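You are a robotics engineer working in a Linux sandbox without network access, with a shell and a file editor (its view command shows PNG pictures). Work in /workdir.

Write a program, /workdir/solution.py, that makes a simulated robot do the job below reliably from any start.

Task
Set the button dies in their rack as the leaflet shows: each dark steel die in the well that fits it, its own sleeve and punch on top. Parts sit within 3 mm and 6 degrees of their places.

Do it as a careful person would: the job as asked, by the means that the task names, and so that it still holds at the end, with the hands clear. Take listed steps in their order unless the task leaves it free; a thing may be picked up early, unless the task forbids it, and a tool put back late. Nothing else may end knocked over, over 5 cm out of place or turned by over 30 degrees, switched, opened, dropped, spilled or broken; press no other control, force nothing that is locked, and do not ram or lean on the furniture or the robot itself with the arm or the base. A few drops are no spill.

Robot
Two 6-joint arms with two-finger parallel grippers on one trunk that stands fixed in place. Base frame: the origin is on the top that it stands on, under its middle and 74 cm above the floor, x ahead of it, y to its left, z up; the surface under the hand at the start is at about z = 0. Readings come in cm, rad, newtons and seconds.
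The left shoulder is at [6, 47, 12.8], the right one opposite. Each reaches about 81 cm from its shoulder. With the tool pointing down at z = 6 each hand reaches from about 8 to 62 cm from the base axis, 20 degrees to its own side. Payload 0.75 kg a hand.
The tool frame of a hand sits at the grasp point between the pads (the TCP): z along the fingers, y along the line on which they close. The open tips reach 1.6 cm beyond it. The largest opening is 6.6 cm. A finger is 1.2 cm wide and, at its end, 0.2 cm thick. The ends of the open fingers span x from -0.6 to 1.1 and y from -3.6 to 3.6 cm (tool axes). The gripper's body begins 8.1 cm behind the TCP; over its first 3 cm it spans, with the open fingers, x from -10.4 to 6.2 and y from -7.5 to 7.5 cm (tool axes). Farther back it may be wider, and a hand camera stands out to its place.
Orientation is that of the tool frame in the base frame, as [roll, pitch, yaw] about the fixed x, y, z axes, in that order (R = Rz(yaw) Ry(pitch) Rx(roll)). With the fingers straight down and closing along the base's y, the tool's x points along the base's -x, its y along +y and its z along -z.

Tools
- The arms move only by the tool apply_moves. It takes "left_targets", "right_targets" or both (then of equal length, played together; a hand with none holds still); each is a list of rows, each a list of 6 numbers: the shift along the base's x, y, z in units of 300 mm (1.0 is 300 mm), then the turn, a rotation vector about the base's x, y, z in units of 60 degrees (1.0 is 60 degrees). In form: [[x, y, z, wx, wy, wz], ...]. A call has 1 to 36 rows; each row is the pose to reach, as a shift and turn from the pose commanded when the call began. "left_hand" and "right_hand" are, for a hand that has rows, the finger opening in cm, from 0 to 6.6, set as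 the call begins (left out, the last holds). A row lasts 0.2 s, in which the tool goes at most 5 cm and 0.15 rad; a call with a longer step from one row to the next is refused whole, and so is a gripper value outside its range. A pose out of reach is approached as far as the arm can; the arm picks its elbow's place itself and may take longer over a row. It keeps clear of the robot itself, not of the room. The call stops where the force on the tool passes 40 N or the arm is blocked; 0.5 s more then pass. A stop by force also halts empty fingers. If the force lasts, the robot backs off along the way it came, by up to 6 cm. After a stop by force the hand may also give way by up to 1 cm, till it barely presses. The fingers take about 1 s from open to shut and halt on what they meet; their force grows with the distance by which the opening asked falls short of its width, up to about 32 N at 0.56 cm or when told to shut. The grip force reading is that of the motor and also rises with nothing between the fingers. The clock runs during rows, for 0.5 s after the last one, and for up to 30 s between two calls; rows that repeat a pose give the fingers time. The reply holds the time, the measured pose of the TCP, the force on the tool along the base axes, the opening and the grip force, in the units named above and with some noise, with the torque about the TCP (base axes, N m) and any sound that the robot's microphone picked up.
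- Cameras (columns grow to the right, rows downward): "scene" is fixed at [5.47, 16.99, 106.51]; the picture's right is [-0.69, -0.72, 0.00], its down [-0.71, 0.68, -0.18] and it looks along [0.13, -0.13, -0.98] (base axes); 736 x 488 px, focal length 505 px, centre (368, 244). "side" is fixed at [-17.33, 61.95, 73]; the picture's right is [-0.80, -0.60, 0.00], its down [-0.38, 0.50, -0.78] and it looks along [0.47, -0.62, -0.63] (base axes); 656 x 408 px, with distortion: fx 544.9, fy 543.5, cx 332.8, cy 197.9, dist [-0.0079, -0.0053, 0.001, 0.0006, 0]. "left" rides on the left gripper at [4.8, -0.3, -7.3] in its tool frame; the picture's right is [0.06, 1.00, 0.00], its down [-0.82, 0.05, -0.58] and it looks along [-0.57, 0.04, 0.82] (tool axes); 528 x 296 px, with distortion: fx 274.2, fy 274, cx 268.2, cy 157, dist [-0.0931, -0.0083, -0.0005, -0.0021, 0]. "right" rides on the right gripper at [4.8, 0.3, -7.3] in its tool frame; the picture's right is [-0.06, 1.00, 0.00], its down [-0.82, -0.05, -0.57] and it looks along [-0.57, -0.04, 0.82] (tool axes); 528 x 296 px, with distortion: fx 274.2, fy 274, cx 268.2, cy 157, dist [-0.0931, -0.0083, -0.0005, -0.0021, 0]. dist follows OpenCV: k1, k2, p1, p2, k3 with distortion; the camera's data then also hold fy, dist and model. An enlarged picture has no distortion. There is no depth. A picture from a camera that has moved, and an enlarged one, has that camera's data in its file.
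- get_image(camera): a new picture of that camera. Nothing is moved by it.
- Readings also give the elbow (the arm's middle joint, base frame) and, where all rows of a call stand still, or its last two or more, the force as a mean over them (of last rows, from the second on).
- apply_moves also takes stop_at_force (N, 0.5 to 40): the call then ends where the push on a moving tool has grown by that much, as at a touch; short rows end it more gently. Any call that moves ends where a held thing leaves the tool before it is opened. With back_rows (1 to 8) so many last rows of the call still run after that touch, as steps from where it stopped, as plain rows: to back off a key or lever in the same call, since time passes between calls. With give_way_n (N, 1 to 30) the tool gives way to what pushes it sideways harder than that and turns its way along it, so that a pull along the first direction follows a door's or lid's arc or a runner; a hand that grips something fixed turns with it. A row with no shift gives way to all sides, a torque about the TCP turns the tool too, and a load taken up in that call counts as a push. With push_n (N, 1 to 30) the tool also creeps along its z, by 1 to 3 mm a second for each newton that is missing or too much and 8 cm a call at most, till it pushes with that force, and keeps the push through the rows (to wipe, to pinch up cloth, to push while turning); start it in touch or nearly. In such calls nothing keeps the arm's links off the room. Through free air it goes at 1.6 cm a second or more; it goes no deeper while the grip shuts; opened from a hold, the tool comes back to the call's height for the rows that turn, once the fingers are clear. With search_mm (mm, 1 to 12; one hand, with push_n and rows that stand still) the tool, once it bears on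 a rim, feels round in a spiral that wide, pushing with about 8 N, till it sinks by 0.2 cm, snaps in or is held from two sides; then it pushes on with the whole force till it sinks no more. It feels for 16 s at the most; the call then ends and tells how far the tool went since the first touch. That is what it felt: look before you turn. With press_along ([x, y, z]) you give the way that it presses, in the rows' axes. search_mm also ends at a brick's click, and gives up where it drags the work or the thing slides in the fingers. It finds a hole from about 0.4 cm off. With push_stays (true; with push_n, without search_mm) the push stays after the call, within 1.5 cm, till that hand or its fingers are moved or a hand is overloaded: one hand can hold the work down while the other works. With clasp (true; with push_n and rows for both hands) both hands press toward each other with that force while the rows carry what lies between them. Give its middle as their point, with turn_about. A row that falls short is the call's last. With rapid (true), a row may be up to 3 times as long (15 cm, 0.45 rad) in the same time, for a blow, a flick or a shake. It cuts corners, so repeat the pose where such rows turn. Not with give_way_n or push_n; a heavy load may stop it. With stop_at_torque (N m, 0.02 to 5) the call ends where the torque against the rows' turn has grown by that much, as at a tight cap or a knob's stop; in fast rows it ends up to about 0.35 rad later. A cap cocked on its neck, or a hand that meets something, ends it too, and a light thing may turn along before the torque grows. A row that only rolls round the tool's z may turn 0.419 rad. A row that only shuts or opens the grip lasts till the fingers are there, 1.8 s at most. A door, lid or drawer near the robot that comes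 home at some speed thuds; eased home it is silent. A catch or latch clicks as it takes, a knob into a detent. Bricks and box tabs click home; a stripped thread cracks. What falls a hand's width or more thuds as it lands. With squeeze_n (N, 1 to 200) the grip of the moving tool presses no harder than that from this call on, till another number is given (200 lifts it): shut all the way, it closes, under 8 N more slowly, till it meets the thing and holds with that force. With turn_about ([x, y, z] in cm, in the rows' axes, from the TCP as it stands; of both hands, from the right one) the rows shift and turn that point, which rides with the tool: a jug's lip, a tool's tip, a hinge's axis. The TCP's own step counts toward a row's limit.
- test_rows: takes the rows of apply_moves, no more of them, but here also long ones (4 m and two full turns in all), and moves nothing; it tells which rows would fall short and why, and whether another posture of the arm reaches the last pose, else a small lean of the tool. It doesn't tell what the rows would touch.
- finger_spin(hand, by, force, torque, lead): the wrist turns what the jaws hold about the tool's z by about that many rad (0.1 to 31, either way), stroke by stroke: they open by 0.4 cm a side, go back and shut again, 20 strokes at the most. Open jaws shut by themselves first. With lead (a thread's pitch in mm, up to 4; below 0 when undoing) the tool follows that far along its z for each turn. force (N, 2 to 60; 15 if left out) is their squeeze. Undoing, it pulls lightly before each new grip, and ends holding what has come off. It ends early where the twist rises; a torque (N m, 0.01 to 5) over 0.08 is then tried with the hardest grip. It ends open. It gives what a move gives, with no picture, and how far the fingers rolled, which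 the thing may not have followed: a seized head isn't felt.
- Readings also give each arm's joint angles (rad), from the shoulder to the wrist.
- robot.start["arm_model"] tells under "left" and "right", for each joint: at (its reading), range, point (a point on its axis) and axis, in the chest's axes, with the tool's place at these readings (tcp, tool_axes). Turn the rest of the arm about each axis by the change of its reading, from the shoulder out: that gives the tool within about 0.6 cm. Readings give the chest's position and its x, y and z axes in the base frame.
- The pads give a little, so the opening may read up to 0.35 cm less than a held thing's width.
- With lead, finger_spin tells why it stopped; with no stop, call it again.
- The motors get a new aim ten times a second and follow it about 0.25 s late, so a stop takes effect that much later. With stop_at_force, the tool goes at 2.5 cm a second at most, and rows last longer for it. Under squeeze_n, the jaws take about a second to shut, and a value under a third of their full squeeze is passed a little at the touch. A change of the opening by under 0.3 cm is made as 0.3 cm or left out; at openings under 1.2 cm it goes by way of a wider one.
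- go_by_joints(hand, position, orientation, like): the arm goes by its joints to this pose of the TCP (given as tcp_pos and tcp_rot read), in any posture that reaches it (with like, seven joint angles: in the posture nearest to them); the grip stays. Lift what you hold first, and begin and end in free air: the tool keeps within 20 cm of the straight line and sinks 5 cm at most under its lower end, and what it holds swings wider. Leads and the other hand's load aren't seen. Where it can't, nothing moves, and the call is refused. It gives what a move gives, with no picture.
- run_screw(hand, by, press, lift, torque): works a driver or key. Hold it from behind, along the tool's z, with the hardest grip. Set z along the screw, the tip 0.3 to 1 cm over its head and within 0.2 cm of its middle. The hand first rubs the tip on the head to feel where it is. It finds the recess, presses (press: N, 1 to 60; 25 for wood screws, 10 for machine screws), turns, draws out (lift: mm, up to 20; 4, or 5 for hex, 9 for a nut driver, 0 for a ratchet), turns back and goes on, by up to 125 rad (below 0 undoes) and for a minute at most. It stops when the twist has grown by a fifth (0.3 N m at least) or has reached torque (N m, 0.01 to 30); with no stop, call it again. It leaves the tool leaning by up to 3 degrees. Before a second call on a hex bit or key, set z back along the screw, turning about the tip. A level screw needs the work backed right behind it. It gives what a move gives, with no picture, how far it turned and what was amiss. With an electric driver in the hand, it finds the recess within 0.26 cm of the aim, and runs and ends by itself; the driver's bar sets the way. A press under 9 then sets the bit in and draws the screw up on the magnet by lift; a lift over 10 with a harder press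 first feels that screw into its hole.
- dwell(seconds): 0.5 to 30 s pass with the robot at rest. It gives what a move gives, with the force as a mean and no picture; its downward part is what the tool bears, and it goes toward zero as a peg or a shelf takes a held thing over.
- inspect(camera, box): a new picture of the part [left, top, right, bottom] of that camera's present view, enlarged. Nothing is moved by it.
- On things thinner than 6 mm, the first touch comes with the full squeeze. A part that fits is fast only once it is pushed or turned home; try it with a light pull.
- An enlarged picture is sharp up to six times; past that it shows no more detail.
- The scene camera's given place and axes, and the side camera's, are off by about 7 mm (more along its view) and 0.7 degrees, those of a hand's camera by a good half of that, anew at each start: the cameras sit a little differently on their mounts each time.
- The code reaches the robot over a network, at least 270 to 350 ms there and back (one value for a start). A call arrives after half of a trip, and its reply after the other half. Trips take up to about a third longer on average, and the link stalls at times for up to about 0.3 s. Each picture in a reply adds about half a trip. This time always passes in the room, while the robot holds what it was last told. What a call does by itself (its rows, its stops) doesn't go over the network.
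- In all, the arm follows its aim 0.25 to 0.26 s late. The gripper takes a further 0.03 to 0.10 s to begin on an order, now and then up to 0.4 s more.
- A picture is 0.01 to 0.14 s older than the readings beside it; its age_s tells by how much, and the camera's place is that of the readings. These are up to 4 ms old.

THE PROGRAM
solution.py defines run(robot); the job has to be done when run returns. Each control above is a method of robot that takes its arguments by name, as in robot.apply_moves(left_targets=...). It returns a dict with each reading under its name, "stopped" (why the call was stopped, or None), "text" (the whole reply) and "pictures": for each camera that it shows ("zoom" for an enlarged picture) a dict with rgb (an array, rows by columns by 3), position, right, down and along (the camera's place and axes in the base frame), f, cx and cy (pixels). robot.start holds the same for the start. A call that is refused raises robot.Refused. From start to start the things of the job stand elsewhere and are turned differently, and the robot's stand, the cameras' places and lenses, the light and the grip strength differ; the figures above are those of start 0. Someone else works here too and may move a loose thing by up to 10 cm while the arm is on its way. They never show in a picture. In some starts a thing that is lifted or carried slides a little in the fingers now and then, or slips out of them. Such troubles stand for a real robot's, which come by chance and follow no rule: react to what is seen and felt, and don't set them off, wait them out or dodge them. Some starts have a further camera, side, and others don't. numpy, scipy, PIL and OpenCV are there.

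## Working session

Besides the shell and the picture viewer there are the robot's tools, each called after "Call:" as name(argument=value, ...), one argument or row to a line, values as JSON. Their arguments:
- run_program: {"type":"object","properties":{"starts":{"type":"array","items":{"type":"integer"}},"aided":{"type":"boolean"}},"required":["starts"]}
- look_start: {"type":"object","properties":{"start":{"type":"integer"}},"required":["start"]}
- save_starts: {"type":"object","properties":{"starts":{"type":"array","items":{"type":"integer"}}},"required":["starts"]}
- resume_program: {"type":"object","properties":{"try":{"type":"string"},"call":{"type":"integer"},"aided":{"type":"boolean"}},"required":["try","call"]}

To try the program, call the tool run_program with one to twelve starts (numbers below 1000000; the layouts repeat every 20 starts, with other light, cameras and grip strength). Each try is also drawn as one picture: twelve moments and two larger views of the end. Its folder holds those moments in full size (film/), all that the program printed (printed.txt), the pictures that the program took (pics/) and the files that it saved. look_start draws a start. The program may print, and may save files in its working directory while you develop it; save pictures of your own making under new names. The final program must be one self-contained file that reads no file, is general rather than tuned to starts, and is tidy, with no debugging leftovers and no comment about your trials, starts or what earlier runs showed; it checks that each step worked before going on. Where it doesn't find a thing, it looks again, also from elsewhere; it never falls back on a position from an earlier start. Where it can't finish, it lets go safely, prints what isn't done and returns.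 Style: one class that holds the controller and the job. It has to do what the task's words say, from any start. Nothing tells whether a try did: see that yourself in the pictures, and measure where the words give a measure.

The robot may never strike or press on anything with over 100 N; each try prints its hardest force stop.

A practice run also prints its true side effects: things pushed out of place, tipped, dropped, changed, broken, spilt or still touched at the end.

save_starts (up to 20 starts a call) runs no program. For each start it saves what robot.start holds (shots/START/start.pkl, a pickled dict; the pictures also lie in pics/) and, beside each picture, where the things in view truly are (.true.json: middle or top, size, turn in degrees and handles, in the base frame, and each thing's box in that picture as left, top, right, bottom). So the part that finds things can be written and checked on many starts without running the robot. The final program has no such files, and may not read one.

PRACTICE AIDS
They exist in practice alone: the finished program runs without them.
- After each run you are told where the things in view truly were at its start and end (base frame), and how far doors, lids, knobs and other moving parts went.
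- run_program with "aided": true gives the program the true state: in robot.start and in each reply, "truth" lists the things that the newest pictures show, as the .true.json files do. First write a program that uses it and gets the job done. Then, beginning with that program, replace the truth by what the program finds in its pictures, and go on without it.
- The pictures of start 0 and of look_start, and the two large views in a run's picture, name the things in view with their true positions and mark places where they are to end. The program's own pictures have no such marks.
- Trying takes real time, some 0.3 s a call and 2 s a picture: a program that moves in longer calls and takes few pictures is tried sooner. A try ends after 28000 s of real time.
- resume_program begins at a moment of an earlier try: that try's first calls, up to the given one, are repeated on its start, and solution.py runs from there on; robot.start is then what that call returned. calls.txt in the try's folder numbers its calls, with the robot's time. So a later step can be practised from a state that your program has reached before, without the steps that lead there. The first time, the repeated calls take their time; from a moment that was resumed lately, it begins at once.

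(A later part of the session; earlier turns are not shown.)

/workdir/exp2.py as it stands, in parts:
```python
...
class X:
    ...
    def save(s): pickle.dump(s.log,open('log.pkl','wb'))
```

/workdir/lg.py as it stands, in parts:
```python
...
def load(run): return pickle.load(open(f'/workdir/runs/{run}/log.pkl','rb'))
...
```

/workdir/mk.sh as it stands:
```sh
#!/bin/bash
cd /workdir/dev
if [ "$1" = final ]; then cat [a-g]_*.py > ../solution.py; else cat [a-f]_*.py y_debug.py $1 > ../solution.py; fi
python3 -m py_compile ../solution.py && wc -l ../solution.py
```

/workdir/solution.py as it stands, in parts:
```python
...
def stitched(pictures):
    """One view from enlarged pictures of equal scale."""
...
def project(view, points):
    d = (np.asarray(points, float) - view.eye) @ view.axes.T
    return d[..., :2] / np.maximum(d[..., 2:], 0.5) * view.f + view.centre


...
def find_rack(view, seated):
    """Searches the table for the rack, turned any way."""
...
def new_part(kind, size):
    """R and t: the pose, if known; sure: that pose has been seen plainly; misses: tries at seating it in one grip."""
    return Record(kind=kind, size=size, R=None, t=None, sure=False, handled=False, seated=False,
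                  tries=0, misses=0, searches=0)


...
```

Call:
run_program(
  starts=[183],
  aided=true,
)

```text
start 183: the program ran to its end; ended at 810 s after 426 calls; force stops 0; side effects: none; picture: runs/026_start183/film.png
truly, at the start (base frame, cm): tiny button die middle [24.2, 18.3, 2.9], turned 73.0 degrees; tiny die sleeve middle [36.0, 9.4, 2.4], turned -139.0 degrees; tiny die punch middle [33.8, -15.1, 2.6], turned 77.0 degrees; small button die middle [40.6, -15.9, 1.9], turned -28.0 degrees; small die sleeve middle [15.1, 16.6, 2.4], turned 4.0 degrees; small die punch middle [34.3, -10.0, 2.6], turned -90.0 degrees; medium button die middle [21.9, 30.9, 2.9], turned -9.0 degrees; medium die sleeve middle [22.3, -34.6, 2.4], turned 84.0 degrees; medium die punch middle [30.8, 16.2, 2.6], turned -166.0 degrees; large button die middle [37.1, 0.6, 2.9], turned -16.0 degrees; large die sleeve middle [22.8, -28.7, 2.4], turned 14.0 degrees; large die punch middle [15.9, 26.4, 2.6], turned 88.0 degrees; giant button die middle [19.8, -20.7, 2.9], turned -96.0 degrees; giant die sleeve middle [32.3, 28.1, 2.4], turned -18.0 degrees; giant die punch middle [15.7, -31.5, 2.6], turned 77.0 degrees; die rack middle [25.0, -2.0, 2.3], turned -90.0 degrees
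truly, at the end (base frame, cm): tiny button die middle [25.6, 9.4, 3.9], turned 43.0 degrees; tiny die sleeve middle [25.5, 9.5, 5.8], turned -154.0 degrees; tiny die punch middle [25.5, 9.5, 7.1], turned 61.0 degrees; small button die middle [25.6, 4.8, 3.9], turned 40.0 degrees; small die sleeve middle [25.6, 4.8, 5.8], turned -14.0 degrees; small die punch middle [25.5, 4.9, 7.1], turned -63.0 degrees; medium button die middle [25.6, -0.3, 3.9], turned -54.0 degrees; medium die sleeve middle [25.6, -0.4, 5.8], turned -127.0 degrees; medium die punch middle [25.5, -0.4, 7.1], turned 178.0 degrees; large button die middle [25.6, -6.0, 3.9], turned -16.0 degrees; large die sleeve middle [25.5, -6.0, 5.8], turned 55.0 degrees; large die punch middle [25.5, -6.0, 7.1], turned 58.0 degrees; giant button die middle [25.6, -12.2, 3.9], turned -67.0 degrees; giant die sleeve middle [25.5, -12.2, 5.8], turned 57.0 degrees; giant die punch middle [25.5, -12.2, 7.1], turned 134.0 degrees; small t-shirt middle [28.8, -50.0, 3.2], its own corners (two of the hem, then the upper outer ends) [[19.0, -52.9, 0.6], [27.9, -54.2, 0.2], [35.9, -57.2, 0.3], [25.3, -40.6, 0.1]], the middle of its top edge [38.7, -46.5, 1.0], 23% lying open
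674 s, giant punch: it slipped out of the fingers
All dies, sleeves and punches are in the rack.
calls 426 looks 100 real 949 cpu 84
```

```bash
cd /workdir && ./mk.sh final && grep -n "truth\|pickle\|open(" solution.py; tail -8 solution.py; md5sum solution.py
```

```text
1566 ../solution.py
        for arm in self.arms:
            self.attempt(arm.hand + " arm", self.park, arm)
        left = [name_of(part) for part in self.parts if not part.seated]
        print("Not in the rack: " + ", ".join(left) if left else "All dies, sleeves and punches are in the rack.")


def run(robot):
    DieSetter(robot).work()
553a48675bb141f1f0b654a44c5c78d9  solution.py
```

Call:
run_program(
  starts=[300,301,302,303,304,305,306,307,308,309],
  aided=false,
)

```text
start 300: the program ran to its end; ended at 846 s after 440 calls; force stops 0; side effects: none; picture: runs/027_start300/film.png
truly, at the start (base frame, cm): tiny button die middle [28.2, 15.7, 2.9], turned 60.0 degrees; tiny die sleeve middle [21.0, -1.6, 2.4], turned -63.0 degrees; tiny die punch middle [41.9, -23.5, 2.6], turned 84.0 degrees; small button die middle [31.0, -29.9, 2.9], turned -74.0 degrees; small die sleeve middle [27.7, 28.6, 2.4], turned 61.0 degrees; small die punch middle [37.3, -22.3, 2.6], turned -116.0 degrees; medium button die middle [21.2, 29.1, 2.9], turned -15.0 degrees; medium die sleeve middle [31.8, -35.5, 2.4], turned -69.0 degrees; medium die punch middle [41.9, 15.0, 2.6], turned -105.0 degrees; large button die middle [22.3, 16.8, 2.9], turned -168.0 degrees; large die sleeve middle [22.9, -27.8, 2.4], turned 113.0 degrees; large die punch middle [37.1, 38.0, 1.8], turned 176.0 degrees; giant button die middle [30.0, -21.4, 2.9], turned -90.0 degrees; giant die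 sleeve middle [34.2, 22.2, 2.4], turned -15.0 degrees; giant die punch middle [20.7, -19.7, 2.6], turned 87.0 degrees; die rack middle [30.0, -2.0, 2.3], turned -90.0 degrees
truly, at the end (base frame, cm): tiny button die middle [30.6, 9.3, 3.9], turned 31.0 degrees; tiny die sleeve middle [30.6, 9.3, 5.8], turned -107.0 degrees; tiny die punch middle [30.6, 9.3, 7.1], turned -6.0 degrees; small button die middle [30.6, 4.7, 3.9], turned -40.0 degrees; small die sleeve middle [30.6, 4.7, 5.8], turned 15.0 degrees; small die punch middle [30.5, 4.7, 7.1], turned -70.0 degrees; medium button die middle [30.6, -0.5, 3.9], turned -59.0 degrees; medium die sleeve middle [30.6, -0.5, 5.8], turned 109.0 degrees; medium die punch middle [30.5, -0.5, 7.1], turned -104.0 degrees; large button die middle [30.6, -6.0, 3.9], turned 160.0 degrees; large die sleeve middle [30.5, -6.0, 5.8], turned 160.0 degrees; large die punch middle [30.5, -6.1, 7.1], turned 125.0 degrees; giant button die middle [30.6, -12.2, 3.9], turned -60.0 degrees; giant die sleeve middle [30.5, -12.2, 5.8], turned 66.0 degrees; giant die punch middle [30.5, -12.3, 7.1], turned 117.0 degrees; small t-shirt middle [33.8, -50.0, 3.2], its own corners (two of the hem, then the upper outer ends) [[24.0, -52.9, 0.6], [32.9, -54.2, 0.2], [40.9, -57.2, 0.3], [30.3, -40.6, 0.1]], the middle of its top edge [43.7, -46.5, 1.0], 23% lying open
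121 s, medium die: it caught on the rim
258 s, small die: it caught on the rim
485 s, giant sleeve: it slipped out of the fingers
All dies, sleeves and punches are in the rack.

start 301: the program ran to its end; ended at 954 s after 484 calls; force stops 0; side effects: none; picture: runs/027_start301/film.png
truly, at the start (base frame, cm): tiny button die middle [22.8, 15.5, 2.9], turned 86.0 degrees; tiny die sleeve middle [21.8, 11.1, 2.4], turned -168.0 degrees; tiny die punch middle [23.1, 1.6, 2.6], turned 106.0 degrees; small button die middle [45.0, -29.8, 1.6], turned 92.0 degrees; small die sleeve middle [26.5, 27.2, 2.4], turned -178.0 degrees; small die punch middle [38.1, -22.3, 2.6], turned 159.0 degrees; medium button die middle [20.6, 23.6, 2.9], turned 5.0 degrees; medium die sleeve middle [32.0, -36.1, 2.4], turned -176.0 degrees; medium die punch middle [31.0, 15.5, 2.6], turned 97.0 degrees; large button die middle [40.4, 1.5, 2.9], turned 178.0 degrees; large die sleeve middle [31.5, -28.5, 2.4], turned -107.0 degrees; large die punch middle [37.6, 32.7, 2.6], turned -164.0 degrees; giant button die middle [21.0, -19.4, 2.9], turned -152.0 degrees; giant die sleeve middle [29.4, 33.2, 2.4], turned 107.0 degrees; giant die punch middle [40.7, -36.0, 2.6], turned 88.0 degrees; die rack middle [30.0, -2.0, 2.3], turned -90.0 degrees
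truly, at the end (base frame, cm): tiny button die middle [30.6, 9.4, 3.9], turned 85.0 degrees; tiny die sleeve middle [30.6, 9.4, 5.8], turned 132.0 degrees; tiny die punch middle [30.6, 9.4, 7.1], turned 16.0 degrees; small button die middle [30.6, 4.8, 3.9], turned 124.0 degrees; small die sleeve middle [30.6, 4.8, 5.8], turned 135.0 degrees; small die punch middle [30.6, 4.8, 7.1], turned -156.0 degrees; medium button die middle [30.6, -0.4, 3.9], turned -40.0 degrees; medium die sleeve middle [30.6, -0.4, 5.8], turned 16.0 degrees; medium die punch middle [30.5, -0.4, 7.1], turned 96.0 degrees; large button die middle [30.6, -6.0, 3.9], turned 133.0 degrees; large die sleeve middle [30.5, -6.0, 5.8], turned -63.0 degrees; large die punch middle [30.5, -6.0, 7.1], turned 120.0 degrees; giant button die middle [30.5, -12.2, 3.9], turned -123.0 degrees; giant die sleeve middle [30.5, -12.2, 5.8], turned 121.0 degrees; giant die punch middle [30.5, -12.3, 7.1], turned 148.0 degrees; small t-shirt middle [33.8, -50.0, 3.2], its own corners (two of the hem, then the upper outer ends) [[24.0, -52.9, 0.6], [32.9, -54.2, 0.2], [40.9, -57.2, 0.3], [30.3, -40.6, 0.1]], the middle of its top edge [43.7, -46.5, 1.0], 23% lying open
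113 s, medium die: it slipped out of the fingers
449 s, small die: it caught on the rim
473 s, small die: it caught on the rim
All dies, sleeves and punches are in the rack.

start 302: the program ran to its end; ended at 996 s after 552 calls; force stops 0; side effects: none; picture: runs/027_start302/film.png
truly, at the start (base frame, cm): tiny button die middle [42.0, 17.3, 2.9], turned -116.0 degrees; tiny die sleeve middle [22.1, 11.6, 2.4], turned 27.0 degrees; tiny die punch middle [25.1, -18.5, 2.6], turned 110.0 degrees; small button die middle [45.9, -29.5, 1.5], turned 93.0 degrees; small die sleeve middle [21.0, 41.6, 1.6], turned -5.0 degrees; small die punch middle [21.1, 16.9, 2.6], turned 45.0 degrees; medium button die middle [27.8, 34.7, 2.9], turned -52.0 degrees; medium die sleeve middle [33.4, -29.6, 2.4], turned 136.0 degrees; medium die punch middle [39.4, -6.4, 2.6], turned 69.0 degrees; large button die middle [41.9, 5.3, 2.9], turned 96.0 degrees; large die sleeve middle [20.2, -5.1, 2.4], turned -98.0 degrees; large die punch middle [33.9, 36.0, 2.6], turned -74.0 degrees; giant button die middle [31.4, -16.0, 2.9], turned 81.0 degrees; giant die sleeve middle [22.4, 25.8, 2.4], turned -35.0 degrees; giant die punch middle [20.1, -27.5, 2.6], turned 84.0 degrees; die rack middle [30.0, 3.0, 2.3], turned -90.0 degrees
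truly, at the end (base frame, cm): tiny button die middle [30.5, 14.4, 3.9], turned -130.0 degrees; tiny die sleeve middle [30.5, 14.3, 5.8], turned -33.0 degrees; tiny die punch middle [30.5, 14.4, 7.1], turned -154.0 degrees; small button die middle [30.6, 9.7, 3.9], turned 112.0 degrees; small die sleeve middle [30.6, 9.6, 5.8], turned 165.0 degrees; small die punch middle [30.5, 9.7, 7.1], turned 16.0 degrees; medium button die middle [30.6, 4.6, 3.9], turned -126.0 degrees; medium die sleeve middle [30.6, 4.6, 5.8], turned -56.0 degrees; medium die punch middle [30.5, 4.6, 7.1], turned 114.0 degrees; large button die middle [30.6, -1.1, 3.9], turned 7.0 degrees; large die sleeve middle [30.6, -1.1, 5.8], turned -98.0 degrees; large die punch middle [30.6, -1.1, 7.1], turned -150.0 degrees; giant button die middle [30.6, -7.2, 3.9], turned 111.0 degrees; giant die sleeve middle [30.6, -7.2, 5.8], turned -64.0 degrees; giant die punch middle [30.6, -7.2, 7.1], turned 130.0 degrees; small t-shirt middle [33.8, -45.0, 3.2], its own corners (two of the hem, then the upper outer ends) [[24.0, -47.9, 0.6], [32.9, -49.2, 0.2], [40.9, -52.2, 0.3], [30.3, -35.6, 0.1]], the middle of its top edge [43.7, -41.5, 1.0], 23% lying open
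114 s, medium die: it caught on the rim
159 s, large die: it caught on the rim
365 s, small die: it caught on the rim
402 s, small sleeve: the arm fell short
465 s, small sleeve: it slipped out of the fingers
699 s, tiny punch: it slipped out of the fingers
776 s, tiny punch: it slipped out of the fingers
All dies, sleeves and punches are in the rack.

start 303: the program ran to its end; ended at 849 s after 455 calls; force stops 0; side effects: none; picture: runs/027_start303/film.png
truly, at the start (base frame, cm): tiny button die middle [24.2, 18.3, 2.9], turned 73.0 degrees; tiny die sleeve middle [36.0, 9.4, 2.4], turned -139.0 degrees; tiny die punch middle [33.8, -15.1, 2.6], turned 77.0 degrees; small button die middle [40.6, -15.9, 1.9], turned -28.0 degrees; small die sleeve middle [15.1, 16.6, 2.4], turned 4.0 degrees; small die punch middle [34.3, -10.0, 2.6], turned -90.0 degrees; medium button die middle [21.9, 30.9, 2.9], turned -9.0 degrees; medium die sleeve middle [22.3, -34.6, 2.4], turned 84.0 degrees; medium die punch middle [30.8, 16.2, 2.6], turned -166.0 degrees; large button die middle [37.1, 0.6, 2.9], turned -16.0 degrees; large die sleeve middle [22.8, -28.7, 2.4], turned 14.0 degrees; large die punch middle [15.9, 26.4, 2.6], turned 88.0 degrees; giant button die middle [19.8, -20.7, 2.9], turned -96.0 degrees; giant die sleeve middle [32.3, 28.1, 2.4], turned -18.0 degrees; giant die punch middle [15.7, -31.5, 2.6], turned 77.0 degrees; die rack middle [25.0, -2.0, 2.3], turned -90.0 degrees
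truly, at the end (base frame, cm): tiny button die middle [25.6, 9.4, 3.9], turned 40.0 degrees; tiny die sleeve middle [25.6, 9.3, 5.8], turned -154.0 degrees; tiny die punch middle [25.6, 9.3, 7.1], turned 91.0 degrees; small button die middle [25.6, 4.7, 3.9], turned 37.0 degrees; small die sleeve middle [25.6, 4.7, 5.8], turned -12.0 degrees; small die punch middle [25.6, 4.7, 7.1], turned -61.0 degrees; medium button die middle [25.6, -0.4, 3.9], turned -53.0 degrees; medium die sleeve middle [25.5, -0.4, 5.8], turned -127.0 degrees; medium die punch middle [25.5, -0.4, 7.1], turned 176.0 degrees; large button die middle [25.6, -6.1, 3.9], turned -20.0 degrees; large die sleeve middle [25.5, -6.1, 5.8], turned 59.0 degrees; large die punch middle [25.5, -6.1, 7.1], turned 59.0 degrees; giant button die middle [25.6, -12.2, 3.9], turned -69.0 degrees; giant die sleeve middle [25.6, -12.2, 5.8], turned 56.0 degrees; giant die punch middle [25.5, -12.2, 7.1], turned 121.0 degrees; small t-shirt middle [28.8, -50.0, 3.2], its own corners (two of the hem, then the upper outer ends) [[19.0, -52.9, 0.6], [27.9, -54.2, 0.2], [35.9, -57.2, 0.3], [25.3, -40.6, 0.1]], the middle of its top edge [38.7, -46.5, 1.0], 23% lying open
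All dies, sleeves and punches are in the rack.

start 304: the program ran to its end; ended at 882 s after 489 calls; force stops 0; side effects: none; picture: runs/027_start304/film.png
truly, at the start (base frame, cm): tiny button die middle [35.3, 6.9, 2.9], turned -32.0 degrees; tiny die sleeve middle [36.7, -14.0, 2.4], turned -95.0 degrees; tiny die punch middle [39.0, -6.6, 1.1], turned 100.0 degrees; small button die middle [33.4, -32.0, 2.9], turned -113.0 degrees; small die sleeve middle [22.0, 31.8, 2.4], turned -112.0 degrees; small die punch middle [28.1, 16.6, 2.6], turned 32.0 degrees; medium button die middle [16.5, 25.5, 2.9], turned 1.0 degrees; medium die sleeve middle [34.6, -25.1, 2.4], turned 6.0 degrees; medium die punch middle [35.1, 14.1, 2.6], turned -88.0 degrees; large button die middle [36.8, 0.9, 2.9], turned -172.0 degrees; large die sleeve middle [16.0, -10.4, 2.4], turned -35.0 degrees; large die punch middle [34.7, 37.4, 1.8], turned -160.0 degrees; giant button die middle [20.8, -21.5, 2.9], turned -173.0 degrees; giant die sleeve middle [27.6, 23.4, 2.4], turned -25.0 degrees; giant die punch middle [19.0, -30.2, 2.6], turned -37.0 degrees; die rack middle [25.0, -2.0, 2.3], turned -90.0 degrees
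truly, at the end (base frame, cm): tiny button die middle [25.6, 9.3, 3.9], turned -47.0 degrees; tiny die sleeve middle [25.5, 9.3, 5.8], turned -96.0 degrees; tiny die punch middle [25.5, 9.3, 7.1], turned -139.0 degrees; small button die middle [25.6, 4.7, 3.9], turned -53.0 degrees; small die sleeve middle [25.6, 4.6, 5.8], turned -157.0 degrees; small die punch middle [25.5, 4.7, 7.1], turned 1.0 degrees; medium button die middle [25.6, -0.4, 3.9], turned -29.0 degrees; medium die sleeve middle [25.7, -0.5, 5.8], turned 66.0 degrees; medium die punch middle [25.7, -0.5, 7.1], turned -103.0 degrees; large button die middle [25.6, -6.1, 3.9], turned -172.0 degrees; large die sleeve middle [25.6, -6.0, 5.8], turned 25.0 degrees; large die punch middle [25.6, -6.0, 7.1], turned -28.0 degrees; giant button die middle [25.6, -12.3, 3.9], turned -142.0 degrees; giant die sleeve middle [25.6, -12.3, 5.8], turned 110.0 degrees; giant die punch middle [25.6, -12.2, 7.1], turned -8.0 degrees; small t-shirt middle [28.8, -50.0, 3.2], its own corners (two of the hem, then the upper outer ends) [[19.0, -52.9, 0.6], [27.9, -54.2, 0.2], [35.9, -57.2, 0.3], [25.3, -40.6, 0.1]], the middle of its top edge [38.7, -46.5, 1.0], 23% lying open
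124 s, medium die: it caught on the rim
534 s, giant punch: it caught on the rim
All dies, sleeves and punches are in the rack.

start 305: the program ran to its end; ended at 785 s after 428 calls; force stops 0; side effects: none; picture: runs/027_start305/film.png
truly, at the start (base frame, cm): tiny button die middle [44.4, 10.2, 2.9], turned -167.0 degrees; tiny die sleeve middle [26.0, 2.2, 2.4], turned 71.0 degrees; tiny die punch middle [46.9, -9.2, 2.6], turned 31.0 degrees; small button die middle [44.7, -32.8, 2.9], turned 101.0 degrees; small die sleeve middle [44.7, 17.9, 2.4], turned 28.0 degrees; small die punch middle [37.8, -27.2, 2.6], turned 112.0 degrees; medium button die middle [38.3, 19.8, 2.9], turned 164.0 degrees; medium die sleeve middle [25.6, -31.2, 2.4], turned -91.0 degrees; medium die punch middle [26.8, -7.6, 2.6], turned -40.0 degrees; large button die middle [44.7, 2.9, 2.9], turned -174.0 degrees; large die sleeve middle [29.0, -40.1, 2.4], turned -26.0 degrees; large die punch middle [47.5, 32.2, 1.8], turned 178.0 degrees; giant button die middle [32.0, -27.7, 2.9], turned -100.0 degrees; giant die sleeve middle [27.7, 15.7, 2.4], turned -97.0 degrees; giant die punch middle [47.2, -39.6, 2.6], turned -149.0 degrees; die rack middle [35.0, -7.0, 2.3], turned -90.0 degrees
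truly, at the end (base frame, cm): tiny button die middle [35.6, 4.4, 3.9], turned 179.0 degrees; tiny die sleeve middle [35.6, 4.5, 5.8], turned 42.0 degrees; tiny die punch middle [35.6, 4.5, 7.1], turned 45.0 degrees; small button die middle [35.6, -0.3, 3.9], turned 115.0 degrees; small die sleeve middle [35.6, -0.3, 5.8], turned -16.0 degrees; small die punch middle [35.6, -0.2, 7.1], turned 172.0 degrees; medium button die middle [35.6, -5.4, 3.9], turned 120.0 degrees; medium die sleeve middle [35.6, -5.4, 5.8], turned -31.0 degrees; medium die punch middle [35.6, -5.4, 7.1], turned 20.0 degrees; large button die middle [35.6, -11.0, 3.9], turned 157.0 degrees; large die sleeve middle [35.6, -11.1, 5.8], turned 94.0 degrees; large die punch middle [35.6, -11.1, 7.1], turned -131.0 degrees; giant button die middle [35.6, -17.2, 3.9], turned -39.0 degrees; giant die sleeve middle [35.6, -17.2, 5.8], turned -114.0 degrees; giant die punch middle [35.6, -17.2, 7.1], turned -89.0 degrees; small t-shirt middle [38.8, -55.0, 3.2], its own corners (two of the hem, then the upper outer ends) [[29.0, -57.9, 0.6], [37.9, -59.2, 0.2], [45.9, -62.3, 0.3], [35.3, -45.6, 0.1]], the middle of its top edge [48.7, -51.5, 1.0], 23% lying open
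281 s, giant die: it caught on the rim
All dies, sleeves and punches are in the rack.

start 306: the program ran to its end; ended at 1165 s after 552 calls; force stops 0; side effects: none; picture: runs/027_start306/film.png
truly, at the start (base frame, cm): tiny button die middle [44.7, -2.8, 1.3], turned -90.0 degrees; tiny die sleeve middle [22.4, -13.0, 2.4], turned 120.0 degrees; tiny die punch middle [37.9, 16.1, 2.6], turned -137.0 degrees; small button die middle [45.3, -9.1, 1.9], turned 86.0 degrees; small die sleeve middle [43.8, 14.3, 1.8], turned 102.0 degrees; small die punch middle [37.4, -7.0, 2.6], turned 6.0 degrees; medium button die middle [29.5, 33.6, 2.9], turned -176.0 degrees; medium die sleeve middle [26.9, -30.0, 2.4], turned -172.0 degrees; medium die punch middle [22.3, 11.0, 2.6], turned -112.0 degrees; large button die middle [35.2, 24.9, 2.9], turned 109.0 degrees; large die sleeve middle [30.2, -20.7, 2.4], turned 127.0 degrees; large die punch middle [27.1, 26.1, 2.6], turned 23.0 degrees; giant button die middle [41.3, -16.0, 2.9], turned -140.0 degrees; giant die sleeve middle [20.7, 19.9, 2.4], turned -97.0 degrees; giant die punch middle [39.0, -27.1, 2.6], turned -88.0 degrees; die rack middle [30.0, 3.0, 2.3], turned -90.0 degrees
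truly, at the end (base frame, cm): tiny button die middle [30.6, 14.4, 3.9], turned -53.0 degrees; tiny die sleeve middle [30.6, 14.4, 5.8], turned 136.0 degrees; tiny die punch middle [30.5, 14.3, 7.1], turned 164.0 degrees; small button die middle [30.5, 9.7, 3.9], turned 127.0 degrees; small die sleeve middle [30.5, 9.7, 5.8], turned 54.0 degrees; small die punch middle [30.5, 9.7, 7.1], turned 66.0 degrees; medium button die middle [30.6, 4.6, 3.9], turned 124.0 degrees; medium die sleeve middle [30.5, 4.5, 5.8], turned -52.0 degrees; medium die punch middle [30.5, 4.6, 7.1], turned 172.0 degrees; large button die middle [30.6, -1.1, 3.9], turned 65.0 degrees; large die sleeve middle [30.6, -1.1, 5.8], turned 172.0 degrees; large die punch middle [30.6, -1.1, 7.1], turned -22.0 degrees; giant button die middle [30.5, -7.3, 3.9], turned -140.0 degrees; giant die sleeve middle [30.5, -7.2, 5.8], turned -127.0 degrees; giant die punch middle [30.5, -7.2, 7.1], turned -28.0 degrees; small t-shirt middle [33.8, -45.0, 3.2], its own corners (two of the hem, then the upper outer ends) [[24.0, -47.9, 0.6], [32.9, -49.2, 0.2], [40.9, -52.2, 0.3], [30.3, -35.6, 0.1]], the middle of its top edge [43.7, -41.5, 1.0], 23% lying open
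182 s, tiny die: it isn't where it was
249 s, tiny die: it slipped out of the fingers
477 s, large die: it caught on the rim
490 s, large die: it caught on the rim
All dies, sleeves and punches are in the rack.

start 307: the program ran to its end; ended at 848 s after 450 calls; force stops 0; side effects: none; picture: runs/027_start307/film.png
truly, at the start (base frame, cm): tiny button die middle [25.7, 18.5, 2.9], turned 148.0 degrees; tiny die sleeve middle [32.6, 8.8, 2.4], turned 34.0 degrees; tiny die punch middle [17.8, -19.7, 2.6], turned -160.0 degrees; small button die middle [34.5, -27.0, 2.9], turned 178.0 degrees; small die sleeve middle [13.7, 36.3, 1.6], turned 2.0 degrees; small die punch middle [35.4, -12.4, 2.6], turned -173.0 degrees; medium button die middle [23.8, 36.8, 1.8], turned 176.0 degrees; medium die sleeve middle [17.5, -29.2, 2.4], turned 45.0 degrees; medium die punch middle [17.1, 8.6, 2.6], turned 2.0 degrees; large button die middle [34.3, -2.0, 2.9], turned -90.0 degrees; large die sleeve middle [23.5, -36.2, 2.4], turned 90.0 degrees; large die punch middle [16.3, 23.0, 2.6], turned -132.0 degrees; giant button die middle [25.0, -21.4, 2.9], turned -90.0 degrees; giant die sleeve middle [35.6, 21.7, 2.4], turned -123.0 degrees; giant die punch middle [33.0, -35.0, 2.6], turned -90.0 degrees; die rack middle [25.0, -2.0, 2.3], turned -90.0 degrees
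truly, at the end (base frame, cm): tiny button die middle [25.6, 9.4, 3.9], turned 119.0 degrees; tiny die sleeve middle [25.6, 9.4, 5.8], turned -56.0 degrees; tiny die punch middle [25.6, 9.5, 7.1], turned -144.0 degrees; small button die middle [25.6, 4.7, 3.9], turned -121.0 degrees; small die sleeve middle [25.6, 4.7, 5.8], turned -135.0 degrees; small die punch middle [25.6, 4.7, 7.1], turned -157.0 degrees; medium button die middle [25.5, -0.4, 3.9], turned -92.0 degrees; medium die sleeve middle [25.5, -0.4, 5.8], turned 75.0 degrees; medium die punch middle [25.5, -0.3, 7.1], turned 107.0 degrees; large button die middle [25.6, -6.0, 3.9], turned 180.0 degrees; large die sleeve middle [25.5, -6.0, 5.8], turned -105.0 degrees; large die punch middle [25.5, -6.0, 7.1], turned -162.0 degrees; giant button die middle [25.6, -12.3, 3.9], turned -60.0 degrees; giant die sleeve middle [25.6, -12.3, 5.8], turned -2.0 degrees; giant die punch middle [25.5, -12.3, 7.1], turned -30.0 degrees; small t-shirt middle [28.8, -50.0, 3.2], its own corners (two of the hem, then the upper outer ends) [[19.0, -52.9, 0.6], [27.9, -54.2, 0.2], [35.9, -57.2, 0.3], [25.3, -40.6, 0.1]], the middle of its top edge [38.7, -46.5, 1.0], 23% lying open
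93 s, tiny die: it caught on the rim
All dies, sleeves and punches are in the rack.

start 308: the program ran to its end; ended at 1249 s after 638 calls; force stops 0; side effects: none; picture: runs/027_start308/film.png
truly, at the start (base frame, cm): tiny button die middle [21.5, 12.1, 2.9], turned -52.0 degrees; tiny die sleeve middle [41.6, 18.6, 2.4], turned 65.0 degrees; tiny die punch middle [41.1, -7.1, 2.6], turned 29.0 degrees; small button die middle [20.8, -15.2, 2.9], turned 17.0 degrees; small die sleeve middle [23.1, 46.8, 1.5], turned -5.0 degrees; small die punch middle [44.2, 9.1, 1.3], turned -93.0 degrees; medium button die middle [20.8, 18.6, 2.9], turned -139.0 degrees; medium die sleeve middle [32.7, -24.8, 2.4], turned -90.0 degrees; medium die punch middle [41.0, 28.7, 2.6], turned 75.0 degrees; large button die middle [38.9, 5.7, 2.9], turned 180.0 degrees; large die sleeve middle [28.2, -18.2, 2.4], turned 170.0 degrees; large die punch middle [30.7, 35.9, 2.6], turned 160.0 degrees; giant button die middle [30.0, -11.4, 2.9], turned -90.0 degrees; giant die sleeve middle [20.3, 28.3, 2.4], turned -169.0 degrees; giant die punch middle [41.3, -17.3, 2.6], turned 137.0 degrees; die rack middle [30.0, 8.0, 2.3], turned -90.0 degrees
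truly, at the end (base frame, cm): tiny button die middle [30.6, 19.3, 3.9], turned -112.0 degrees; tiny die sleeve middle [30.6, 19.3, 5.8], turned 66.0 degrees; tiny die punch middle [30.6, 19.3, 7.1], turned 117.0 degrees; small button die middle [30.6, 14.7, 3.9], turned 18.0 degrees; small die sleeve middle [30.6, 14.6, 5.8], turned -120.0 degrees; small die punch middle [30.6, 14.6, 7.1], turned 83.0 degrees; medium button die middle [30.7, 9.5, 3.9], turned 176.0 degrees; medium die sleeve middle [30.6, 9.5, 5.8], turned 29.0 degrees; medium die punch middle [30.6, 9.5, 7.1], turned 15.0 degrees; large button die middle [30.6, 3.9, 3.9], turned 91.0 degrees; large die sleeve middle [30.6, 3.8, 5.8], turned -162.0 degrees; large die punch middle [30.5, 3.8, 7.1], turned 100.0 degrees; giant button die middle [30.6, -2.2, 3.9], turned -59.0 degrees; giant die sleeve middle [30.5, -2.3, 5.8], turned 147.0 degrees; giant die punch middle [30.5, -2.3, 7.1], turned 136.0 degrees; small t-shirt middle [33.8, -40.0, 3.2], its own corners (two of the hem, then the upper outer ends) [[24.0, -42.9, 0.6], [32.9, -44.2, 0.2], [40.9, -47.2, 0.3], [30.3, -30.6, 0.1]], the middle of its top edge [43.7, -36.5, 1.0], 23% lying open
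168 s, large die: it caught on the rim
183 s, large die: it caught on the rim
264 s, giant die: it caught on the rim
380 s, small sleeve: the arm can't get there this way
839 s, small punch: it slipped out of the fingers
1048 s, tiny punch: it isn't where it was
All dies, sleeves and punches are in the rack.

start 309: the program ran to its end; ended at 733 s after 402 calls; force stops 0; side effects: none; picture: runs/027_start309/film.png
truly, at the start (base frame, cm): tiny button die middle [22.8, 13.4, 2.9], turned -174.0 degrees; tiny die sleeve middle [38.7, 1.4, 2.4], turned -102.0 degrees; tiny die punch middle [44.1, 4.9, 1.1], turned -35.0 degrees; small button die middle [29.3, -36.5, 2.9], turned -17.0 degrees; small die sleeve middle [27.9, 33.6, 2.4], turned 125.0 degrees; small die punch middle [22.9, -17.0, 2.6], turned -8.0 degrees; medium button die middle [21.2, 32.9, 2.9], turned -148.0 degrees; medium die sleeve middle [24.4, -27.6, 2.4], turned 168.0 degrees; medium die punch middle [31.7, 18.3, 2.6], turned 146.0 degrees; large button die middle [40.3, -10.1, 2.9], turned -21.0 degrees; large die sleeve middle [30.0, -28.2, 2.4], turned -90.0 degrees; large die punch middle [29.4, 24.7, 2.6], turned -38.0 degrees; giant button die middle [30.0, -21.4, 2.9], turned -90.0 degrees; giant die sleeve middle [41.1, 27.8, 2.4], turned 86.0 degrees; giant die punch middle [38.1, -29.4, 2.6], turned -126.0 degrees; die rack middle [30.0, -2.0, 2.3], turned -90.0 degrees
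truly, at the end (base frame, cm): tiny button die middle [30.6, 9.4, 3.9], turned 141.0 degrees; tiny die sleeve middle [30.6, 9.4, 5.8], turned -177.0 degrees; tiny die punch middle [30.6, 9.5, 7.1], turned -115.0 degrees; small button die middle [30.6, 4.7, 3.9], turned 134.0 degrees; small die sleeve middle [30.6, 4.7, 5.8], turned 65.0 degrees; small die punch middle [30.6, 4.7, 7.1], turned 37.0 degrees; medium button die middle [30.6, -0.4, 3.9], turned 152.0 degrees; medium die sleeve middle [30.6, -0.4, 5.8], turned -146.0 degrees; medium die punch middle [30.6, -0.4, 7.1], turned 101.0 degrees; large button die middle [30.5, -6.1, 3.9], turned -7.0 degrees; large die sleeve middle [30.5, -6.1, 5.8], turned -30.0 degrees; large die punch middle [30.5, -6.1, 7.1], turned -98.0 degrees; giant button die middle [30.6, -12.3, 3.9], turned -60.0 degrees; giant die sleeve middle [30.5, -12.3, 5.8], turned 145.0 degrees; giant die punch middle [30.5, -12.3, 7.1], turned -65.0 degrees; small t-shirt middle [33.8, -50.0, 3.2], its own corners (two of the hem, then the upper outer ends) [[24.0, -52.9, 0.6], [32.9, -54.2, 0.2], [40.9, -57.2, 0.3], [30.3, -40.6, 0.1]], the middle of its top edge [43.7, -46.5, 1.0], 23% lying open
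All dies, sleeves and punches are in the rack.
```

```bash
cd /workdir && md5sum solution.py runs/027_start30*/solution.py | awk '{print $1}' | sort | uniq -c; ls runs/027_start302 runs/027_start302/film; ls runs/027_start302/pics | wc -l; ls runs/027_start302/pics | tail -5; df -h /workdir | tail -1
```

```text
     11 553a48675bb141f1f0b654a44c5c78d9
runs/027_start302:
calls.txt
film
film.png
pics
printed.txt
solution.py

runs/027_start302/film:
00_0s.png
01_66s.png
02_96s.png
03_137s.png
04_201s.png
05_286s.png
06_361s.png
07_472s.png
08_655s.png
09_825s.png
10_915s.png
11_996s.png
360
598_zoom.png
599_zoom.json
599_zoom.png
600_zoom.json
600_zoom.png
/dev/vda        252G  8.3G   73G  11% /
```

View /workdir/runs/027_start302/film.png

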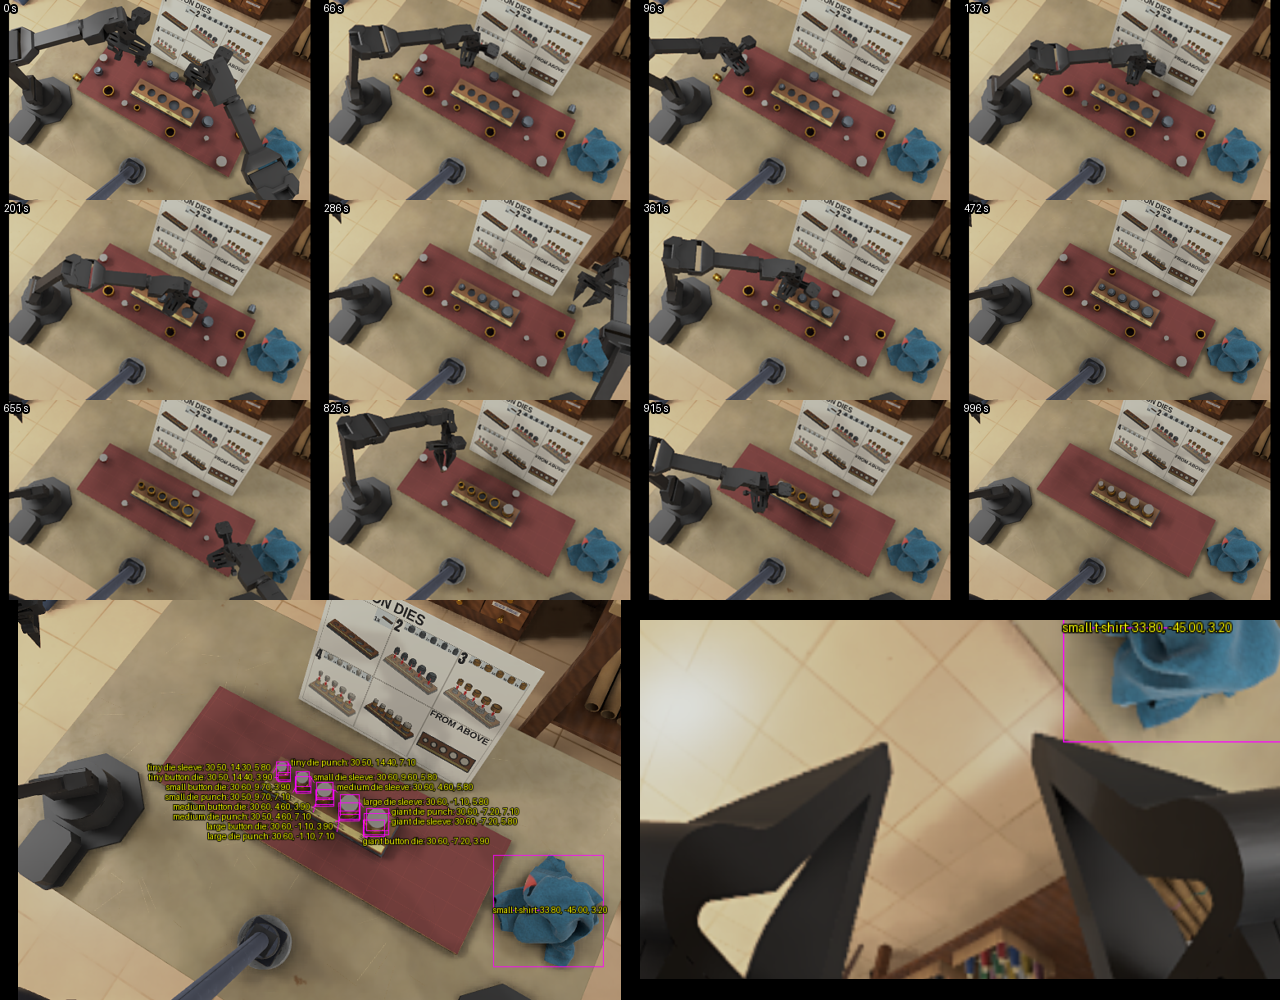

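```bash
cd /workdir && cat > ends.py <<'EOF'
import sys,glob,json,numpy as np,cv2
from PIL import Image, ImageDraw
sys.path.insert(0,'/workdir')
import importlib.util
spec=importlib.util.spec_from_file_location('sol','/workdir/solution.py'); S=importlib.util.module_from_spec(spec); spec.loader.exec_module(S)
tiles=[]
for d in sorted(glob.glob(f'runs/{sys.argv[1]}_start*')):
    js=sorted(glob.glob(d+'/pics/*.json'),key=lambda f:int(f.split('/')[-1].split('_')[0]))
    k=max(i for i,f in enumerate(js) if f.endswith('_scene.json'))
    pics=[]
    for f in js[k+1:]:
        m=json.load(open(f))
        if 'zoom' in f and m['position'][2]>80: m['rgb']=np.array(Image.open(f[:-4]+'png').convert('RGB')); pics.append(m)
    v=S.stitched(pics)
    seated=[S.new_part(kd,s) for kd in S.KINDS for s in range(5)]
    r=S.find_rack(v,seated); c=S.project(v,r.t+S.Z*2); a=S.project(v,r.t+S.Z*2-r.R[:,1]*np.sign(r.R[1,1])*10)-c
    M=cv2.getRotationMatrix2D(tuple(c),np.degrees(np.arctan2(a[1],a[0])),190/np.linalg.norm(a)); M[:,2]+=[320,110]-c
    im=Image.fromarray(np.clip(cv2.warpAffine(v.rgb,M,(640,220),flags=cv2.INTER_CUBIC)*1.35,0,255).astype(np.uint8)); ImageDraw.Draw(im).text((4,4),d.split('_')[-1],fill='yellow'); tiles.append(np.array(im))
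if len(tiles)%2: tiles.append(tiles[0]*0)
Image.fromarray(np.vstack([np.hstack(tiles[i:i+2]) for i in range(0,len(tiles),2)])).save(f'view/ends{sys.argv[1]}.png')
EOF
python3 ends.py 027 && ls view/ends027.png
```

```text
view/ends027.png
```

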